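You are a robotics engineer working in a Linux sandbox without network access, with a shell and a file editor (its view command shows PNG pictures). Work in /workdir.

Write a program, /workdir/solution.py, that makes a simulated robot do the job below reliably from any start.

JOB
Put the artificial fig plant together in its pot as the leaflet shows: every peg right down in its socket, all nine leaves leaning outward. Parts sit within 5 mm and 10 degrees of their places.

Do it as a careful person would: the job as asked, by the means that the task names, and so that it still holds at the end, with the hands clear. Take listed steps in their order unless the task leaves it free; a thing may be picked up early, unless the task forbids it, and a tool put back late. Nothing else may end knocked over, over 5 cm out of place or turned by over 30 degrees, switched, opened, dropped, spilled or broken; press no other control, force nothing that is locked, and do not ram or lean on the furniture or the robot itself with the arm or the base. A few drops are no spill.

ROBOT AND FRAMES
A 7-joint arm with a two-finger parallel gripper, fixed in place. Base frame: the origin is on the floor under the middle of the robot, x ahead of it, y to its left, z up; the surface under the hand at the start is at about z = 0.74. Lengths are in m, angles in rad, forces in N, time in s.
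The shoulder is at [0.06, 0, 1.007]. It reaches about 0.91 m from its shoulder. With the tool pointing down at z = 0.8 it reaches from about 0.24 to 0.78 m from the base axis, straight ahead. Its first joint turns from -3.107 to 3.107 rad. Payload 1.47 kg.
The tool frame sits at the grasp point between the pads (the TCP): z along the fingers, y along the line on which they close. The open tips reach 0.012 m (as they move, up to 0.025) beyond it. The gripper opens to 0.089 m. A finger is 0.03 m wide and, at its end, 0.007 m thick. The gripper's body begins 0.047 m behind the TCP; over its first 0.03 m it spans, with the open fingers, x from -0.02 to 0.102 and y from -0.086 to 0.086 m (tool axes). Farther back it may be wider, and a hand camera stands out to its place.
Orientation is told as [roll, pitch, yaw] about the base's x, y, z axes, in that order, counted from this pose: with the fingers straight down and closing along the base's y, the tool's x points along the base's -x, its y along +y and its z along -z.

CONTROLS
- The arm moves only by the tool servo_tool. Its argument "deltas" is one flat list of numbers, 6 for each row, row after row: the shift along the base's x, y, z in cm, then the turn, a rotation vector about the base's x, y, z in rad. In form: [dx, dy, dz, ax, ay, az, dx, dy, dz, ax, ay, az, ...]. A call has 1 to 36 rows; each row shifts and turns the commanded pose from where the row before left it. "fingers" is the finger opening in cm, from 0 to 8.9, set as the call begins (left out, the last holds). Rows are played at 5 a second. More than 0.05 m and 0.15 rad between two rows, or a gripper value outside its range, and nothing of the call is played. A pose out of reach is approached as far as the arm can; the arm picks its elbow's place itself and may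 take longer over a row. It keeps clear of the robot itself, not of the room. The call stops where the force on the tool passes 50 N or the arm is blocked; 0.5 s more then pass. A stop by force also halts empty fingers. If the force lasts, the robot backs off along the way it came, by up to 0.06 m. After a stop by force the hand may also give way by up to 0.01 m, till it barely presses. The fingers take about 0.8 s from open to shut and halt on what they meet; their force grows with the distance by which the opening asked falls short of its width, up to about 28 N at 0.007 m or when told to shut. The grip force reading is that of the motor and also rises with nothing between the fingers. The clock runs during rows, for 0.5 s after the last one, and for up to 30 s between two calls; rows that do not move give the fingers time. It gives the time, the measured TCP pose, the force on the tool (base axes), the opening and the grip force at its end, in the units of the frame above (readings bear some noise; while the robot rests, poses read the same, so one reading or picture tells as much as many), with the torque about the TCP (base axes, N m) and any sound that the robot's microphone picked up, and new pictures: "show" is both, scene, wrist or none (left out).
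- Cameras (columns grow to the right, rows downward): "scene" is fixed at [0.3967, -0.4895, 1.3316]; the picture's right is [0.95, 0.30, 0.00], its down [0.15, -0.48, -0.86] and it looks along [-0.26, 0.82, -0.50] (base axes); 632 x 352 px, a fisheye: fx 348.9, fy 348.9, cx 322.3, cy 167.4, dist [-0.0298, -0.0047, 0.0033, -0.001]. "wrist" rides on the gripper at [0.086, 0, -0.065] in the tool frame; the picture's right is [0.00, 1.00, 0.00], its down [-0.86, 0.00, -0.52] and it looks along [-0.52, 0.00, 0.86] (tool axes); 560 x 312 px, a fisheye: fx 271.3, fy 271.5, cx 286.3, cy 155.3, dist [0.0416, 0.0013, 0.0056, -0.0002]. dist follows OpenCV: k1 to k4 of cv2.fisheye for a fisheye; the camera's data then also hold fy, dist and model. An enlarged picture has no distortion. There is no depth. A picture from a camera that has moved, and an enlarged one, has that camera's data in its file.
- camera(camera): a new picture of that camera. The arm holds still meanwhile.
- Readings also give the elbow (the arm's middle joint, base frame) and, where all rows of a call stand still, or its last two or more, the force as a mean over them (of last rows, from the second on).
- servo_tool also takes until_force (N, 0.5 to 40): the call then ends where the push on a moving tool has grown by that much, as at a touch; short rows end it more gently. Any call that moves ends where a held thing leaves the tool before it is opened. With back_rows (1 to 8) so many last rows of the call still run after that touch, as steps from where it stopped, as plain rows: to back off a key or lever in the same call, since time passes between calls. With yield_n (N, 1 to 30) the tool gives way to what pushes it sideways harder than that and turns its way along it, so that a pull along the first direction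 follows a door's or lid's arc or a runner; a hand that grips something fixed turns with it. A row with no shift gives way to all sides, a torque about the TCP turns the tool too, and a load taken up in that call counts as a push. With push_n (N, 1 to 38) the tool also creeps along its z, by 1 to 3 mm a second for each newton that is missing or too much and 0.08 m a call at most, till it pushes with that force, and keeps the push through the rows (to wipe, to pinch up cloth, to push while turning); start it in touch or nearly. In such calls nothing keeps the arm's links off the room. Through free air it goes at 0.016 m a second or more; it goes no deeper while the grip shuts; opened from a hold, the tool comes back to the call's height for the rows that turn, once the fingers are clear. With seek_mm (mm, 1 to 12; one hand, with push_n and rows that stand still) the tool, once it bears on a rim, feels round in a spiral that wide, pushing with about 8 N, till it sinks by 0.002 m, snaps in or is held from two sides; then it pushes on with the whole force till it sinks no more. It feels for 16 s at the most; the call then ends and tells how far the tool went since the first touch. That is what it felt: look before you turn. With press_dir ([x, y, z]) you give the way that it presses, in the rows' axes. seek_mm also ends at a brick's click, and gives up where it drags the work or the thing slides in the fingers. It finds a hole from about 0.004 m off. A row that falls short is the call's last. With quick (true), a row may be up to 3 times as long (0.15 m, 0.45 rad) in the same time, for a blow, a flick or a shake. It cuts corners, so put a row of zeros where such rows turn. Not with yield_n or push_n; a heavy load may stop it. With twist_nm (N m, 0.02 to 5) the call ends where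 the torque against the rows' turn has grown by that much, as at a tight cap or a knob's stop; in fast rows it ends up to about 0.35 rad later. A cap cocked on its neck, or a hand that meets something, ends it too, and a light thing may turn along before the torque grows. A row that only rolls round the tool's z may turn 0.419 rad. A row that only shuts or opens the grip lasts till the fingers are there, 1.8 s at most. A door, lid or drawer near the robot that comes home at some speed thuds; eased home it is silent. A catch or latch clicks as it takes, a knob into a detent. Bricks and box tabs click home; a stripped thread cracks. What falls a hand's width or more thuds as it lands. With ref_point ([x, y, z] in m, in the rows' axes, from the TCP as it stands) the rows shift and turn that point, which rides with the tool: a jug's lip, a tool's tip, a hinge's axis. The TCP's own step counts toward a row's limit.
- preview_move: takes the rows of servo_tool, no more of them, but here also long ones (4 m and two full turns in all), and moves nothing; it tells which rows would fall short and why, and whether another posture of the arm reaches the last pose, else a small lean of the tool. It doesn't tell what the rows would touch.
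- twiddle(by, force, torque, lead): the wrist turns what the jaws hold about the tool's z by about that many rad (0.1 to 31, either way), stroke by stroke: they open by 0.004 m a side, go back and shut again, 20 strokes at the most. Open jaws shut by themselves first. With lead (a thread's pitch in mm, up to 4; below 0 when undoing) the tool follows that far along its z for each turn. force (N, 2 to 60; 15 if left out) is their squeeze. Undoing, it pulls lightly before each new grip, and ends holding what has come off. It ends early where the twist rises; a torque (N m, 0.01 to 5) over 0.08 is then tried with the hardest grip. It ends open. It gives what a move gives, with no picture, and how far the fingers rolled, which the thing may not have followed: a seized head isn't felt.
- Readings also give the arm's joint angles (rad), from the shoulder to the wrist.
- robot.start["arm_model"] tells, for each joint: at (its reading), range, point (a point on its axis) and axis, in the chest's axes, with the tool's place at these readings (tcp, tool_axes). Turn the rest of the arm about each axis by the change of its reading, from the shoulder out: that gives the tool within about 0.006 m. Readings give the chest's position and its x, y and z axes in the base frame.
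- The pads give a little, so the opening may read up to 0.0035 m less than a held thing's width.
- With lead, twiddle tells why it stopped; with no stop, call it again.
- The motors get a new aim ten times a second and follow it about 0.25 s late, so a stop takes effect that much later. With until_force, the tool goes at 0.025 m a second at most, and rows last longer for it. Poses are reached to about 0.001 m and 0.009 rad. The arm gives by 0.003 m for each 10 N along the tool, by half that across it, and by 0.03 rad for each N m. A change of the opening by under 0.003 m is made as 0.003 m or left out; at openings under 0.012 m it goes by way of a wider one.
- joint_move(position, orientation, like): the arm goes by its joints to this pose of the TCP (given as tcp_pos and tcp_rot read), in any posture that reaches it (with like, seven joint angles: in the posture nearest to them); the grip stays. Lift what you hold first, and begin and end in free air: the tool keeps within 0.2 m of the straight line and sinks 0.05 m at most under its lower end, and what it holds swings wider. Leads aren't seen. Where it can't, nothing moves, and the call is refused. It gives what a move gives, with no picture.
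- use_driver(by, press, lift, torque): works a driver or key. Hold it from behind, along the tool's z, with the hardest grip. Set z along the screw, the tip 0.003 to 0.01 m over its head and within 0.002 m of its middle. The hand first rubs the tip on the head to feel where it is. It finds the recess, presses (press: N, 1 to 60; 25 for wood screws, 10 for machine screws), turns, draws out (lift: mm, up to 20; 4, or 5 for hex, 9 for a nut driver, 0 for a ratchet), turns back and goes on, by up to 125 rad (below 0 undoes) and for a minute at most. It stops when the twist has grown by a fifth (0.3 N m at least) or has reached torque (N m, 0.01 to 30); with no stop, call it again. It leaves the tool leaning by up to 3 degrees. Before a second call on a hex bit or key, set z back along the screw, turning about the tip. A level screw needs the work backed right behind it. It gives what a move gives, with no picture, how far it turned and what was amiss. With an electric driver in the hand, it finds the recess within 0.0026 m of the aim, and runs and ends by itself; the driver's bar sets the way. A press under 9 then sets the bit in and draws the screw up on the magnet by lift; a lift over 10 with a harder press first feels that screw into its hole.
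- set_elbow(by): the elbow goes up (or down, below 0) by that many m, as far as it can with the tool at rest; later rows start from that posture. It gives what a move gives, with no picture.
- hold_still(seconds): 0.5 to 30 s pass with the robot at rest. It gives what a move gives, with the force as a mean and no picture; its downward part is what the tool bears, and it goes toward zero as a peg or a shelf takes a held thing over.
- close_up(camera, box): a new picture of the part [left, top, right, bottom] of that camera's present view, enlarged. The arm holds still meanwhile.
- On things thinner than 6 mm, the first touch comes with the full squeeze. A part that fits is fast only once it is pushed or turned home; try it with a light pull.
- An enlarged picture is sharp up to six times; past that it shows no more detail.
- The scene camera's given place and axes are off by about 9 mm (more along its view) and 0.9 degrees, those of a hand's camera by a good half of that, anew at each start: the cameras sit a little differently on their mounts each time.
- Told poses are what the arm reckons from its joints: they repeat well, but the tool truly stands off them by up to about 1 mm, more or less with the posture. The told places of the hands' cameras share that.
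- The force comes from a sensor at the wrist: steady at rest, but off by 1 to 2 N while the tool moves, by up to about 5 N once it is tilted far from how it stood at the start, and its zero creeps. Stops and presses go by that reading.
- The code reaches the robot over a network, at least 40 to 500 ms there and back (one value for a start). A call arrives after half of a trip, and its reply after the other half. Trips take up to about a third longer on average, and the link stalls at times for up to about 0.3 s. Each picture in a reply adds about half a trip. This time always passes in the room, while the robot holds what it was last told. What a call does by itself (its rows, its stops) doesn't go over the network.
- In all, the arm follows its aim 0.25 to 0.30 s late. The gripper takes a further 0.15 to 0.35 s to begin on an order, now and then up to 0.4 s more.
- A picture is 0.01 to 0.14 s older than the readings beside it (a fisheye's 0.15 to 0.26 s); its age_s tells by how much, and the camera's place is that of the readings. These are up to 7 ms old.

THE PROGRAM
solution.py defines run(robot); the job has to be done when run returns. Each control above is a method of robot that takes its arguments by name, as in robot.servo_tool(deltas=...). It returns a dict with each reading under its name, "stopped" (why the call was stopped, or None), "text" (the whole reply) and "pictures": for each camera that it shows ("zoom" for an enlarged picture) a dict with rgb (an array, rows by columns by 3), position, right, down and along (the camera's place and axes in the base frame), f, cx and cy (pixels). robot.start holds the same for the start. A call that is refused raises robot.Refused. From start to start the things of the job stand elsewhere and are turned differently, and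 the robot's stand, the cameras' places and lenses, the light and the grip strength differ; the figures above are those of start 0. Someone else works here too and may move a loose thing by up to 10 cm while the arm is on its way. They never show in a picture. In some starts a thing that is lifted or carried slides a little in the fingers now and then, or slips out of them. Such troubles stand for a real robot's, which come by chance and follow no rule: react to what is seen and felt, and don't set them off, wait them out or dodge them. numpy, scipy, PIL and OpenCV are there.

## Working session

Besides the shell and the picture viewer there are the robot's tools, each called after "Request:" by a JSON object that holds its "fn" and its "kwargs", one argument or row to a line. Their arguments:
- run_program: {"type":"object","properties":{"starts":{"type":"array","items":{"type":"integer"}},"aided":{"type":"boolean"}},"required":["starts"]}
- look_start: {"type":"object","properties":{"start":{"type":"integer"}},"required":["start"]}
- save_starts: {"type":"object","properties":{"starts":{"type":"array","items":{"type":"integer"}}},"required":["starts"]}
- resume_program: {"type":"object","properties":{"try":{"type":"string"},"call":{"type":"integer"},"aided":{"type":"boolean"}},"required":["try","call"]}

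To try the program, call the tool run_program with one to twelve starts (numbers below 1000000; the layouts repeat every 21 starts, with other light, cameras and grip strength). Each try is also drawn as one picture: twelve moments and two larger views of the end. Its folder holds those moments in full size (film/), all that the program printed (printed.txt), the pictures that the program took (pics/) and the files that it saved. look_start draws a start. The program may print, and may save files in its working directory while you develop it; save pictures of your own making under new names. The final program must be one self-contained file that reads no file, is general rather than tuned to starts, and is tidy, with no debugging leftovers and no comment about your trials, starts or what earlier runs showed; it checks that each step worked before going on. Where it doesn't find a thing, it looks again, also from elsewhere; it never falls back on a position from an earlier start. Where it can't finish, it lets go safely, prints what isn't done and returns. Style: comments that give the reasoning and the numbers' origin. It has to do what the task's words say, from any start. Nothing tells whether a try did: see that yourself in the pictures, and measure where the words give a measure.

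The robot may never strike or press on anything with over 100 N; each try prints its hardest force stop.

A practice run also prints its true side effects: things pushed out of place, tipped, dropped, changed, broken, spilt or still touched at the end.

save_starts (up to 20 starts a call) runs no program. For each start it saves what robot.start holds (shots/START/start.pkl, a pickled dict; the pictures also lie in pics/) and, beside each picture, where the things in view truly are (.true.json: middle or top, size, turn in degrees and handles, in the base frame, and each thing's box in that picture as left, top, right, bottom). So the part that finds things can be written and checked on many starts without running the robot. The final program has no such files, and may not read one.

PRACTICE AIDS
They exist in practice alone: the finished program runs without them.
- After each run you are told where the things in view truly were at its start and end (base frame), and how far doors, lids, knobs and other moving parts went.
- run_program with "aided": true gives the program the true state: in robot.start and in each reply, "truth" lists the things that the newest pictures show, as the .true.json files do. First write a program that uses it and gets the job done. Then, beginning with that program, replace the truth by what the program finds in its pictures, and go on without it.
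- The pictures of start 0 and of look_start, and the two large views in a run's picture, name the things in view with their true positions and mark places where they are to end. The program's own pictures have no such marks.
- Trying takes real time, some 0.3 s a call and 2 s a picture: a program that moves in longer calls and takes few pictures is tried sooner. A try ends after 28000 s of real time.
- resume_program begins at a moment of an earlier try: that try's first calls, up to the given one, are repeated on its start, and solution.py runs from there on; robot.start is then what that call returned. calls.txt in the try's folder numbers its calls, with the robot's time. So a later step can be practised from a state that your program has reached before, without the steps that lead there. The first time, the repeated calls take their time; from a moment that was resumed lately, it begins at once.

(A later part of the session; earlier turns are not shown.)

Request:
{"fn": "run_program", "kwargs": {
  "starts": [159,145,146,147,148,149,150],
  "aided": true
}}

```text
start 159: the program ran to its end; ended at 1989 s after 1474 calls; force stops 0; side effects: none; picture: runs/046_start159/film.png
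truly, at the start (base frame, m): white plant pot middle [0.557, -0.105, 0.784], turned -54.0 degrees; gravel bed middle [0.359, -0.004, 0.748], turned 98.0 degrees; long trunk piece middle [0.598, 0.041, 0.787], turned -128.0 degrees; large plastic leaf middle [0.722, 0.059, 0.797], turned 11.0 degrees; large plastic leaf middle [0.705, 0.146, 0.797], turned 11.0 degrees; large plastic leaf middle [0.497, 0.412, 0.744], turned 16.0 degrees; medium trunk piece middle [0.362, 0.442, 0.777], turned -139.0 degrees; medium plastic leaf middle [0.609, -0.245, 0.744], turned -8.0 degrees; medium plastic leaf middle [0.557, -0.371, 0.747], turned -65.0 degrees; medium plastic leaf middle [0.638, -0.52, 0.744], turned 55.0 degrees; short trunk piece middle [0.394, 0.14, 0.774], turned -77.0 degrees; small plastic leaf middle [0.436, -0.1, 0.744], turned 56.0 degrees; small plastic leaf middle [0.29, -0.383, 0.736], turned -180.0 degrees; small plastic leaf middle [0.418, -0.445, 0.797], turned 2.0 degrees; plastic bud middle [0.393, -0.51, 0.784], turned -88.0 degrees; stem holder middle [0.602, 0.125, 0.753], turned -79.0 degrees
truly, at the end (base frame, m): white plant pot middle [0.557, -0.105, 0.784], turned -54.0 degrees; gravel bed middle [0.557, -0.105, 0.82], turned 103.0 degrees; long trunk piece middle [0.56, -0.097, 0.851], turned 67.0 degrees; large plastic leaf middle [0.592, -0.022, 0.909], turned 67.0 degrees; large plastic leaf middle [0.467, -0.115, 0.909], turned -173.0 degrees; large plastic leaf middle [0.61, -0.177, 0.909], turned -53.0 degrees; medium trunk piece middle [0.564, -0.104, 0.91], turned -173.0 degrees; medium plastic leaf middle [0.626, -0.097, 0.967], turned 7.0 degrees; medium plastic leaf middle [0.53, -0.168, 0.967], turned -113.0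 degrees; medium plastic leaf middle [0.515, -0.05, 0.967], turned 127.0 degrees; short trunk piece middle [0.561, -0.11, 0.961], turned -52.0 degrees; small plastic leaf middle [0.588, -0.145, 1.011], turned -52.0 degrees; small plastic leaf middle [0.577, -0.058, 1.011], turned 68.0 degrees; small plastic leaf middle [0.507, -0.112, 1.011], turned -172.0 degrees; plastic bud middle [0.557, -0.105, 1.013], turned 81.0 degrees; stem holder middle [0.602, 0.125, 0.753], turned -79.0 degrees
328 Setback: the medium leaf had to be pushed free.
480 Setback: the large leaf slipped out of the fingers.
590 DROP large leaf at [0.54, 0.21] h 0.31 inland 0.27 axis 0.31
594 Setback: the large leaf slipped out of the fingers.
628 Setback: not where it was: short trunk.
682 DROP large leaf at [0.49, 0.12] h 0.25 inland 0.22 axis 0.23
686 Setback: the large leaf slipped out of the fingers.
772 Setback: the large leaf did not stay as it was put down.
868 DROP medium trunk at [0.45, 0.24] h 0.30 inland 0.18 axis 0.36
871 Setback: the medium trunk slipped out of the fingers.
953 Setback: not where it was: medium trunk.
1056 Setback: not where it was: short trunk.
1089 Setback: not where it was: medium leaf.
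1172 Setback: not where it was: medium leaf.
1218 DROP medium leaf at [0.54, 0.24] h 0.23 inland 0.27 axis 0.35
1222 Setback: the medium leaf slipped out of the fingers.
1405 Setback: the medium leaf slipped out of the fingers.
1525 Setback: the medium leaf slipped out of the fingers.
1989 The plant is complete.
lacking 0 cpu 247 MB 279 221

start 145: the program ran to its end; ended at 1529 s after 1039 calls; force stops 0; side effects: none; picture: runs/046_start145/film.png
truly, at the start (base frame, m): white plant pot middle [0.593, -0.11, 0.784], turned 170.0 degrees; gravel bed middle [0.407, -0.05, 0.748], turned -74.0 degrees; long trunk piece middle [0.452, 0.139, 0.787], turned -62.0 degrees; large plastic leaf middle [0.598, 0.132, 0.744], turned 36.0 degrees; large plastic leaf middle [0.598, 0.241, 0.797], turned -2.0 degrees; large plastic leaf middle [0.59, 0.364, 0.757], turned -140.0 degrees; medium trunk piece middle [0.44, 0.245, 0.782], turned 10.0 degrees; medium plastic leaf middle [0.632, -0.226, 0.744], turned 2.0 degrees; medium plastic leaf middle [0.598, -0.362, 0.744], turned 176.0 degrees; medium plastic leaf middle [0.646, -0.551, 0.744], turned -77.0 degrees; short trunk piece middle [0.421, 0.386, 0.774], turned -162.0 degrees; small plastic leaf middle [0.365, -0.25, 0.744], turned -133.0 degrees; small plastic leaf middle [0.397, -0.418, 0.797], turned 10.0 degrees; small plastic leaf middle [0.409, -0.481, 0.797], turned 10.0 degrees; plastic bud middle [0.394, -0.548, 0.784], turned -80.0 degrees; stem holder middle [0.449, -0.441, 0.753], turned -80.0 degrees
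truly, at the end (base frame, m): white plant pot middle [0.593, -0.11, 0.784], turned 170.0 degrees; gravel bed middle [0.593, -0.11, 0.82], turned -88.0 degrees; long trunk piece middle [0.599, -0.103, 0.851], turned 49.0 degrees; large plastic leaf middle [0.652, -0.042, 0.909], turned 49.0 degrees; large plastic leaf middle [0.504, -0.093, 0.909], turned 169.0 degrees; large plastic leaf middle [0.623, -0.195, 0.909], turned -71.0 degrees; medium trunk piece middle [0.6, -0.111, 0.91], turned 169.0 degrees; medium plastic leaf middle [0.571, -0.044, 0.967], turned 109.0 degrees; medium plastic leaf middle [0.661, -0.122, 0.967], turned -11.0 degrees; medium plastic leaf middle [0.548, -0.162, 0.967], turned -131.0 degrees; short trunk piece middle [0.597, -0.105, 0.961], turned 49.0 degrees; small plastic leaf middle [0.627, -0.071, 1.011], turned 49.0 degrees; small plastic leaf middle [0.61, -0.158, 1.011], turned -71.0 degrees; small plastic leaf middle [0.543, -0.101, 1.011], turned 169.0 degrees; plastic bud middle [0.593, -0.11, 1.013], turned 120.0 degrees; leaflet middle [0.812, -0.223, 0.873], turned -101.0 degrees
568 DROP medium leaf at [0.73, 0.26] h 0.09 inland 0.23 axis 0.40
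572 Setback: the medium leaf slipped out of the fingers.
613 DROP medium leaf at [0.67, 0.06] h 0.25 inland 0.29 axis 0.19
617 Setback: the medium leaf slipped out of the fingers.
698 DROP medium leaf at [0.58, 0.14] h 0.14 inland 0.31 axis 0.26
702 Setback: the medium leaf slipped out of the fingers.
829 DROP medium leaf at [0.37, -0.52] h 0.17 inland 0.10 axis 0.46
832 Setback: the medium leaf slipped out of the fingers.
900 Setback: the medium leaf did not stay as it was put down.
1026 Setback: the medium leaf slipped out of the fingers.
1529 The plant is complete.
lacking 0 cpu 176 MB 304 177

start 146: the program ran to its end; ended at 1255 s after 923 calls; force stops 0; side effects: none; picture: runs/046_start146/film.png
truly, at the start (base frame, m): white plant pot middle [0.463, 0.03, 0.784], turned 95.0 degrees; gravel bed middle [0.336, 0.01, 0.748], turned 83.0 degrees; long trunk piece middle [0.513, -0.094, 0.782], turned -96.0 degrees; large plastic leaf middle [0.615, 0.034, 0.744], turned -63.0 degrees; large plastic leaf middle [0.65, 0.187, 0.744], turned 159.0 degrees; large plastic leaf middle [0.467, 0.458, 0.744], turned 1.0 degrees; medium trunk piece middle [0.296, 0.266, 0.778], turned -178.0 degrees; medium plastic leaf middle [0.587, -0.227, 0.744], turned -119.0 degrees; medium plastic leaf middle [0.509, -0.353, 0.8], turned 0.0 degrees; medium plastic leaf middle [0.604, -0.494, 0.744], turned -73.0 degrees; short trunk piece middle [0.28, 0.129, 0.774], turned 39.0 degrees; small plastic leaf middle [0.402, -0.192, 0.747], turned 123.0 degrees; small plastic leaf middle [0.373, -0.322, 0.797], turned 0.0 degrees; small plastic leaf middle [0.417, -0.438, 0.747], turned -93.0 degrees; plastic bud middle [0.347, -0.45, 0.784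], turned -90.0 degrees
truly, at the end (base frame, m): white plant pot middle [0.463, 0.028, 0.784], turned 96.0 degrees; gravel bed middle [0.463, 0.028, 0.82], turned 96.0 degrees; long trunk piece middle [0.456, 0.023, 0.851], turned -142.0 degrees; large plastic leaf middle [0.452, 0.118, 0.909], turned 98.0 degrees; large plastic leaf middle [0.391, -0.026, 0.909], turned -142.0 degrees; large plastic leaf middle [0.546, -0.006, 0.909], turned -22.0 degrees; medium trunk piece middle [0.457, 0.032, 0.91], turned -22.0 degrees; medium plastic leaf middle [0.399, 0.055, 0.967], turned 157.0 degrees; medium plastic leaf middle [0.518, 0.071, 0.967], turned 37.0 degrees; medium plastic leaf middle [0.473, -0.04, 0.967], turned -83.0 degrees; short trunk piece middle [0.463, 0.035, 0.961], turned 94.0 degrees; small plastic leaf middle [0.422, 0.0, 1.011], turned -146.0 degrees; small plastic leaf middle [0.46, 0.079, 1.011], turned 94.0 degrees; small plastic leaf middle [0.509, 0.007, 1.011], turned -26.0 degrees; plastic bud middle [0.463, 0.029, 1.013], turned 6.0 degrees
221 DROP small leaf at [0.44, -0.49] h 0.14 inland 0.18 axis 0.52
225 Setback: the small leaf slipped out of the fingers.
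458 DROP medium leaf at [0.59, -0.22] h 0.06 inland 0.32 axis 0.28
462 Setback: the medium leaf slipped out of the fingers.
535 DROP medium leaf at [0.52, 0.07] h 0.28 inland 0.30 axis 0.07
539 Setback: the medium leaf slipped out of the fingers.
592 Setback: the hand met something.
659 DROP medium leaf at [0.6, 0.33] h 0.04 inland 0.23 axis 0.33
663 Setback: the medium leaf slipped out of the fingers.
766 DROP medium leaf at [0.59, -0.39] h 0.05 inland 0.28 axis 0.43
769 Setback: the medium leaf slipped out of the fingers.
1255 The plant is complete.
lacking 0 cpu 111 MB 285 176

start 147: the program ran to its end; ended at 1514 s after 1195 calls; force stops 0; side effects: fig leaf20 on the floor; picture: runs/046_start147/film.png
truly, at the start (base frame, m): white plant pot middle [0.506, -0.116, 0.784], turned 167.0 degrees; gravel bed middle [0.31, -0.133, 0.748], turned 79.0 degrees; long trunk piece middle [0.354, 0.009, 0.782], turned -137.0 degrees; large plastic leaf middle [0.626, 0.038, 0.744], turned 125.0 degrees; large plastic leaf middle [0.588, 0.196, 0.747], turned -172.0 degrees; large plastic leaf middle [0.541, 0.312, 0.757], turned 175.0 degrees; medium trunk piece middle [0.42, 0.269, 0.782], turned -133.0 degrees; medium plastic leaf middle [0.548, -0.247, 0.744], turned -15.0 degrees; medium plastic leaf middle [0.509, -0.441, 0.8], turned 1.0 degrees; medium plastic leaf middle [0.591, -0.553, 0.744], turned 87.0 degrees; short trunk piece middle [0.386, 0.406, 0.774], turned 125.0 degrees; small plastic leaf middle [0.338, -0.224, 0.744], turned 15.0 degrees; small plastic leaf middle [0.372, -0.411, 0.797], turned 1.0 degrees; small plastic leaf middle [0.413, -0.538, 0.747], turned -70.0 degrees; plastic bud middle [0.348, -0.54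, 0.784], turned -89.0 degrees; stem holder middle [0.425, 0.205, 0.753], turned -90.0 degrees
truly, at the end (base frame, m): white plant pot middle [0.506, -0.116, 0.784], turned 167.0 degrees; gravel bed middle [0.506, -0.116, 0.82], turned 109.0 degrees; long trunk piece middle [0.512, -0.11, 0.851], turned 47.0 degrees; large plastic leaf middle [0.568, -0.051, 0.909], turned 47.0 degrees; large plastic leaf middle [0.418, -0.096, 0.909], turned 167.0 degrees; large plastic leaf middle [0.531, -0.202, 0.909], turned -73.0 degrees; medium trunk piece middle [0.503, -0.108, 0.91], turned -73.0 degrees; medium plastic leaf middle [0.573, -0.131, 0.967], turned -13.0 degrees; medium plastic leaf middle [0.486, -0.049, 0.967], turned 107.0 degrees; medium plastic leaf middle [0.459, -0.166, 0.967], turned -133.0 degrees; short trunk piece middle [0.51, -0.111, 0.961], turned 47.0 degrees; small plastic leaf middle [0.541, -0.078, 1.011], turned 47.0 degrees; small plastic leaf middle [0.52, -0.164, 1.011], turned -73.0 degrees
133 DROP gravel bed at [0.42, -0.18] h 0.12 inland 0.20 axis 0.11
137 Setback: the gravel bed slipped out of the fingers.
678 DROP small leaf at [0.58, -0.31] h 0.30 inland 0.31 axis 0.21
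682 Setback: the small leaf slipped out of the fingers.
845 DROP small leaf at [0.49, -0.4] h 0.32 inland 0.27 axis 0.28
849 Setback: the small leaf slipped out of the fingers.
916 Setback: the small leaf had to be pushed free.
995 Setback: the small leaf had to be pushed free.
1072 DROP small leaf at [0.52, -0.37] h 0.30 inland 0.30 axis 0.25
1075 Setback: the small leaf slipped out of the fingers.
1511 Setback: not found: small leaf.
1514 Not done. Still to be put in: small leaf, bud
lacking 2 cpu 166 MB 313 242

start 148: the program ran to its end; ended at 2165 s after 1470 calls; force stops 0; side effects: none; picture: runs/046_start148/film.png
truly, at the start (base frame, m): white plant pot middle [0.496, -0.13, 0.784], turned -95.0 degrees; gravel bed middle [0.309, -0.127, 0.748], turned -119.0 degrees; long trunk piece middle [0.361, 0.007, 0.782], turned -101.0 degrees; large plastic leaf middle [0.602, 0.092, 0.744], turned 68.0 degrees; large plastic leaf middle [0.527, 0.243, 0.797], turned 0.0 degrees; large plastic leaf middle [0.608, 0.386, 0.744], turned -26.0 degrees; medium trunk piece middle [0.274, 0.224, 0.777], turned 17.0 degrees; medium plastic leaf middle [0.551, -0.346, 0.8], turned 0.0 degrees; medium plastic leaf middle [0.551, -0.426, 0.8], turned 0.0 degrees; medium plastic leaf middle [0.551, -0.506, 0.8], turned 0.0 degrees; short trunk piece middle [0.375, 0.238, 0.778], turned 153.0 degrees; small plastic leaf middle [0.394, -0.254, 0.744], turned -24.0 degrees; small plastic leaf middle [0.293, -0.345, 0.744], turned 45.0 degrees; small plastic leaf middle [0.391, -0.471, 0.759], turned -4.0 degrees; plastic bud middle [0.388, -0.522, 0.784], turned -90.0 degrees; leaflet middle [0.726, -0.266, 0.873], turned -91.0 degrees
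truly, at the end (base frame, m): white plant pot middle [0.496, -0.13, 0.784], turned -95.0 degrees; gravel bed middle [0.496, -0.129, 0.82], turned -155.0 degrees; long trunk piece middle [0.489, -0.125, 0.851], turned 145.0 degrees; large plastic leaf middle [0.578, -0.092, 0.909], turned 25.0 degrees; large plastic leaf middle [0.422, -0.077, 0.909], turned 145.0 degrees; large plastic leaf middle [0.487, -0.219, 0.909], turned -95.0 degrees; medium trunk piece middle [0.502, -0.134, 0.91], turned 145.0 degrees; medium plastic leaf middle [0.433, -0.159, 0.967], turned -155.0 degrees; medium plastic leaf middle [0.502, -0.06, 0.967], turned 85.0 degrees; medium plastic leaf middle [0.553, -0.168, 0.967], turned -35.0 degrees; short trunk piece middle [0.496, -0.136, 0.961], turned -95.0 degrees; small plastic leaf middle [0.492, -0.18, 1.011], turned -95.0 degrees; small plastic leaf middle [0.542, -0.108, 1.011], turned 25.0 degrees; small plastic leaf middle [0.454, -0.101, 1.011], turned 145.0 degrees; plastic bud middle [0.401, -0.616, 0.747], turned -143.0 degrees; stem holder middle [0.461, -0.426, 0.753], turned -90.0 degrees
698 DROP small leaf at [0.31, -0.43] h 0.06 inland 0.09 axis 0.35
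702 Setback: the small leaf slipped out of the fingers.
788 DROP small leaf at [0.52, -0.39] h 0.38 inland 0.30 axis 0.26
791 Setback: the small leaf slipped out of the fingers.
951 Setback: the small leaf did not stay as it was put down.
1026 DROP small leaf at [0.57, 0.04] h 0.29 inland 0.34 axis 0.19
1030 Setback: the small leaf slipped out of the fingers.
1240 DROP bud at [0.4, -0.49] h 0.14 inland 0.18 axis 0.37
1244 Setback: the bud slipped out of the fingers.
1290 Setback: the bud had to be pushed free.
1332 Setback: the bud had to be pushed free.
1374 Setback: the bud had to be pushed free.
1410 Setback: the bud had to be pushed free.
1446 Setback: the bud had to be pushed free.
1491 Setback: the bud had to be pushed free.
1528 Setback: the bud had to be pushed free.
1569 Setback: the bud had to be pushed free.
1604 Setback: the bud had to be pushed free.
1644 Setback: the bud had to be pushed free.
1690 Setback: the bud had to be pushed free.
1725 Setback: the bud had to be pushed free.
1766 Setback: the bud had to be pushed free.
1804 Setback: the bud had to be pushed free.
1841 Setback: the bud had to be pushed free.
1884 Setback: the bud had to be pushed free.
1920 Setback: the bud had to be pushed free.
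1964 Setback: the bud had to be pushed free.
2003 Setback: the bud had to be pushed free.
2036 Setback: the bud had to be pushed free.
2077 Setback: the bud had to be pushed free.
2113 Setback: the bud had to be pushed free.
2160 Setback: the bud had to be pushed free.
2164 Not done. Still to be put in: bud
lacking 1 cpu 260 MB 286 201

start 149: the program ran to its end; ended at 2215 s after 1509 calls; force stops 0; side effects: none; picture: runs/046_start149/film.png
truly, at the start (base frame, m): white plant pot middle [0.557, -0.1, 0.784], turned -37.0 degrees; gravel bed middle [0.37, -0.151, 0.748], turned -68.0 degrees; long trunk piece middle [0.326, 0.363, 0.782], turned 170.0 degrees; large plastic leaf middle [0.686, 0.078, 0.744], turned -155.0 degrees; large plastic leaf middle [0.637, 0.269, 0.797], turned -18.0 degrees; large plastic leaf middle [0.706, 0.366, 0.747], turned -18.0 degrees; medium trunk piece middle [0.462, 0.1, 0.777], turned 128.0 degrees; medium plastic leaf middle [0.604, -0.293, 0.757], turned -113.0 degrees; medium plastic leaf middle [0.601, -0.4, 0.8], turned -2.0 degrees; medium plastic leaf middle [0.638, -0.521, 0.747], turned -12.0 degrees; short trunk piece middle [0.533, 0.419, 0.778], turned 157.0 degrees; small plastic leaf middle [0.509, -0.259, 0.747], turned 26.0 degrees; small plastic leaf middle [0.331, -0.33, 0.744], turned 95.0 degrees; small plastic leaf middle [0.455, -0.395, 0.758], turned -169.0 degrees; plastic bud middle [0.435, -0.49, 0.784], turned -92.0 degrees; stem holder middle [0.511, -0.397, 0.753], turned -92.0 degrees
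truly, at the end (base frame, m): white plant pot middle [0.557, -0.1, 0.784], turned -37.0 degrees; gravel bed middle [0.557, -0.099, 0.82], turned -37.0 degrees; long trunk piece middle [0.549, -0.103, 0.851], turned -158.0 degrees; large plastic leaf middle [0.474, -0.134, 0.909], turned -158.0 degrees; large plastic leaf middle [0.569, -0.01, 0.909], turned 82.0 degrees; large plastic leaf middle [0.628, -0.154, 0.909], turned -38.0 degrees; medium trunk piece middle [0.556, -0.107, 0.91], turned 82.0 degrees; medium plastic leaf middle [0.548, -0.168, 0.967], turned -98.0 degrees; medium plastic leaf middle [0.502, -0.057, 0.967], turned 142.0 degrees; medium plastic leaf middle [0.621, -0.073, 0.967], turned 22.0 degrees; short trunk piece middle [0.551, -0.102, 0.961], turned -158.0 degrees; small plastic leaf middle [0.596, -0.131, 1.011], turned -38.0 degrees; small plastic leaf middle [0.564, -0.049, 1.011], turned 82.0 degrees; small plastic leaf middle [0.509, -0.119, 1.011], turned -158.0 degrees; plastic bud middle [0.557, -0.099, 1.013], turned 130.0 degrees
172 Setback: the long trunk has moved.
224 DROP long trunk at [0.46, 0.21] h 0.13 inland 0.18 axis 0.33
228 Setback: the long trunk slipped out of the fingers.
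366 Setback: the medium leaf slipped out of the fingers.
518 Setback: the large leaf slipped out of the fingers.
611 DROP large leaf at [0.72, 0.18] h 0.13 inland 0.24 axis 0.33
616 Setback: the large leaf slipped out of the fingers.
688 Setback: the large leaf is not seen as it was gripped.
866 Setback: the medium leaf cannot go in as it is held.
902 DROP medium leaf at [0.46, 0.31] h 0.15 inland 0.18 axis 0.42
906 Setback: the medium leaf slipped out of the fingers.
951 DROP medium leaf at [0.53, 0.25] h 0.12 inland 0.25 axis 0.36
955 Setback: the medium leaf slipped out of the fingers.
1018 Setback: the medium leaf did not stay as it was put down.
1186 DROP medium leaf at [0.63, -0.01] h 0.30 inland 0.33 axis 0.12
1189 Setback: the medium leaf slipped out of the fingers.
1274 Setback: the medium leaf had to be pushed free.
1366 Setback: the medium leaf had to be pushed free.
1478 Setback: the medium leaf slipped out of the fingers.
1579 Setback: the short trunk slipped out of the fingers.
1655 Setback: the short trunk had to be pushed free.
1740 Setback: the short trunk had to be pushed free.
1838 Setback: the short trunk had to be pushed free.
2215 The plant is complete.
lacking 0 cpu 282 MB 280 226

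start 150: the program ran to its end; ended at 429 s after 311 calls; force stops 0; side effects: none; picture: runs/046_start150/film.png
truly, at the start (base frame, m): white plant pot middle [0.384, 0.42, 0.784], turned -128.0 degrees; gravel bed middle [0.239, 0.335, 0.748], turned 108.0 degrees; long trunk piece middle [0.123, 0.414, 0.782], turned -168.0 degrees; large plastic leaf middle [0.45, 0.658, 0.744], turned 69.0 degrees; large plastic leaf middle [0.195, 0.697, 0.797], turned 45.0 degrees; large plastic leaf middle [0.065, 0.743, 0.744], turned -132.0 degrees; medium trunk piece middle [0.264, 0.497, 0.756], turned 89.0 degrees; medium plastic leaf middle [0.53, 0.406, 0.747], turned 57.0 degrees; medium plastic leaf middle [0.584, 0.319, 0.8], turned 56.0 degrees; medium plastic leaf middle [0.75, 0.128, 0.744], turned 21.0 degrees; short trunk piece middle [0.299, 0.443, 0.764], turned 129.0 degrees; small plastic leaf middle [0.345, 0.215, 0.744], turned 141.0 degrees; small plastic leaf middle [0.523, 0.247, 0.749], turned -15.0 degrees; small plastic leaf middle [0.612, 0.185, 0.747], turned -22.0 degrees; plastic bud middle [0.572, 0.13, 0.784], turned -34.0 degrees; stem holder middle [0.12, 0.622, 0.753], turned -45.0 degrees
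truly, at the end (base frame, m): white plant pot middle [0.384, 0.42, 0.784], turned -128.0 degrees; gravel bed middle [0.351, 0.41, 0.837], turned 68.0 degrees; long trunk piece middle [0.123, 0.414, 0.782], turned -168.0 degrees; large plastic leaf middle [0.45, 0.658, 0.744], turned 69.0 degrees; large plastic leaf middle [0.195, 0.697, 0.797], turned 45.0 degrees; large plastic leaf middle [0.065, 0.743, 0.744], turned -132.0 degrees; medium trunk piece middle [0.264, 0.497, 0.756], turned 89.0 degrees; medium plastic leaf middle [0.53, 0.406, 0.747], turned 57.0 degrees; medium plastic leaf middle [0.584, 0.319, 0.8], turned 56.0 degrees; medium plastic leaf middle [0.75, 0.128, 0.744], turned 21.0 degrees; short trunk piece middle [0.299, 0.443, 0.764], turned 129.0 degrees; small plastic leaf middle [0.345, 0.215, 0.744], turned 141.0 degrees; small plastic leaf middle [0.523, 0.247, 0.749], turned -15.0 degrees; small plastic leaf middle [0.612, 0.185, 0.747], turned -22.0 degrees; plastic bud middle [0.572, 0.13, 0.784], turned -34.0 degrees; stem holder middle [0.12, 0.622, 0.753], turned -45.0 degrees
140 DROP gravel bed at [0.35, 0.41] h 0.13 inland 0.22 axis 0.04
144 Setback: the gravel bed slipped out of the fingers.
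426 Setback: not found: gravel bed.
429 Not done. Still to be put in: gravel bed, long trunk, large leaf, large leaf, large leaf, medium trunk, medium leaf, medium leaf, medium leaf, short trunk, small leaf, small leaf, small leaf, bud
lacking 14 cpu 34 MB 294 123
```

```bash
cd /workdir && ls && wc -l src/*.py && ls runs 2>/dev/null | tail -20
```

```text
dev
pics
runs
shots
solution.py
src
src_bak_021
src_bak_023
src_bak_026
src_bak_030
src_bak_031
src_bak_032
src_bak_036
src_bak_038
src_bak_039
src_bak_042
src_bak_046
start0
tmp
   415 src/a_geom.py
   230 src/b_sight.py
   210 src/c_arm.py
   142 src/d_room.py
   293 src/e_find.py
   425 src/f_plan.py
   194 src/g_plant.py
   540 src/h_job.py
  2449 total
042_start134
042_start135
042_start136
042_start137
042_start138
042_start139
042_start140
042_start141
043_start142
043_start143
043_start144
044_start144
045_start143
046_start145
046_start146
046_start147
046_start148
046_start149
046_start150
046_start159
```

```bash
cd /workdir && cat dev/lg; dev/lg 046_start148 "PUSH|Setback" 200 | head -60
```

```text
#!/bin/bash
# lg RUN pattern [width]
grep -E "$2" /workdir/runs/$1*/log.txt -h | sed 's/np.float64//g; s/, /,/g; s/  */ /g; s/stopped in row \([0-9]*\): the force on the tool changed.*/STOP\1/' | cut -c1-${3:-150}
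 701.8 #556 >> Setback: the small leaf slipped out of the fingers.
 791.1 #628 >> Setback: the small leaf slipped out of the fingers.
 950.7 #751 >> Setback: the small leaf did not stay as it was put down.
1029.6 #818 >> Setback: the small leaf slipped out of the fingers.
1243.8 #981 >> Setback: the bud slipped out of the fingers.
1264.2 #1002 PUSH bud [ 0.433 -0.508 0.751] tilt 89
1290.1 #1013 >> Setback: the bud had to be pushed free.
1303.0 #1022 PUSH bud [ 0.398 -0.648 0.744] tilt 87
1332.2 #1034 >> Setback: the bud had to be pushed free.
1347.4 #1044 PUSH bud [ 0.404 -0.615 0.745] tilt 89
1374.1 #1055 >> Setback: the bud had to be pushed free.
1386.8 #1064 PUSH bud [ 0.37 -0.648 0.744] tilt 88
1410.4 #1075 >> Setback: the bud had to be pushed free.
1426.2 #1085 PUSH bud [ 0.399 -0.628 0.745] tilt 87
1446.1 #1094 >> Setback: the bud had to be pushed free.
1459.2 #1103 PUSH bud [ 0.405 -0.626 0.744] tilt 94
1491.1 #1117 >> Setback: the bud had to be pushed free.
1504.6 #1126 PUSH bud [ 0.378 -0.668 0.745] tilt 88
1528.5 #1137 >> Setback: the bud had to be pushed free.
1543.5 #1147 PUSH bud [ 0.385 -0.616 0.744] tilt 90
1569.0 #1158 >> Setback: the bud had to be pushed free.
1581.8 #1167 PUSH bud [ 0.355 -0.616 0.744] tilt 89
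1603.7 #1177 >> Setback: the bud had to be pushed free.
1616.7 #1186 PUSH bud [ 0.375 -0.626 0.745] tilt 98
1643.8 #1198 >> Setback: the bud had to be pushed free.
1658.9 #1208 PUSH bud [ 0.435 -0.638 0.745] tilt 89
1690.4 #1221 >> Setback: the bud had to be pushed free.
1703.5 #1230 PUSH bud [ 0.42 -0.642 0.745] tilt 88
1725.1 #1240 >> Setback: the bud had to be pushed free.
1740.6 #1250 PUSH bud [ 0.386 -0.623 0.745] tilt 88
1766.1 #1261 >> Setback: the bud had to be pushed free.
1779.1 #1270 PUSH bud [ 0.453 -0.6 0.745] tilt 86
1803.7 #1281 >> Setback: the bud had to be pushed free.
1817.8 #1291 PUSH bud [ 0.404 -0.633 0.745] tilt 87
1841.1 #1301 >> Setback: the bud had to be pushed free.
1856.4 #1311 PUSH bud [ 0.45 -0.612 0.745] tilt 87
1884.1 #1324 >> Setback: the bud had to be pushed free.
1899.9 #1334 PUSH bud [ 0.411 -0.641 0.745] tilt 88
1919.8 #1343 >> Setback: the bud had to be pushed free.
1933.1 #1352 PUSH bud [ 0.454 -0.61 0.745] tilt 89
1963.9 #1365 >> Setback: the bud had to be pushed free.
1976.7 #1374 PUSH bud [ 0.432 -0.629 0.744] tilt 88
2003.0 #1386 >> Setback: the bud had to be pushed free.
2015.8 #1395 PUSH bud [ 0.391 -0.642 0.745] tilt 88
2036.3 #1404 >> Setback: the bud had to be pushed free.
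2049.3 #1413 PUSH bud [ 0.432 -0.621 0.744] tilt 88
2076.6 #1425 >> Setback: the bud had to be pushed free.
2091.9 #1435 PUSH bud [ 0.396 -0.622 0.745] tilt 88
2113.4 #1445 >> Setback: the bud had to be pushed free.
2128.5 #1455 PUSH bud [ 0.444 -0.629 0.746] tilt 87
2160.1 #1468 >> Setback: the bud had to be pushed free.
```

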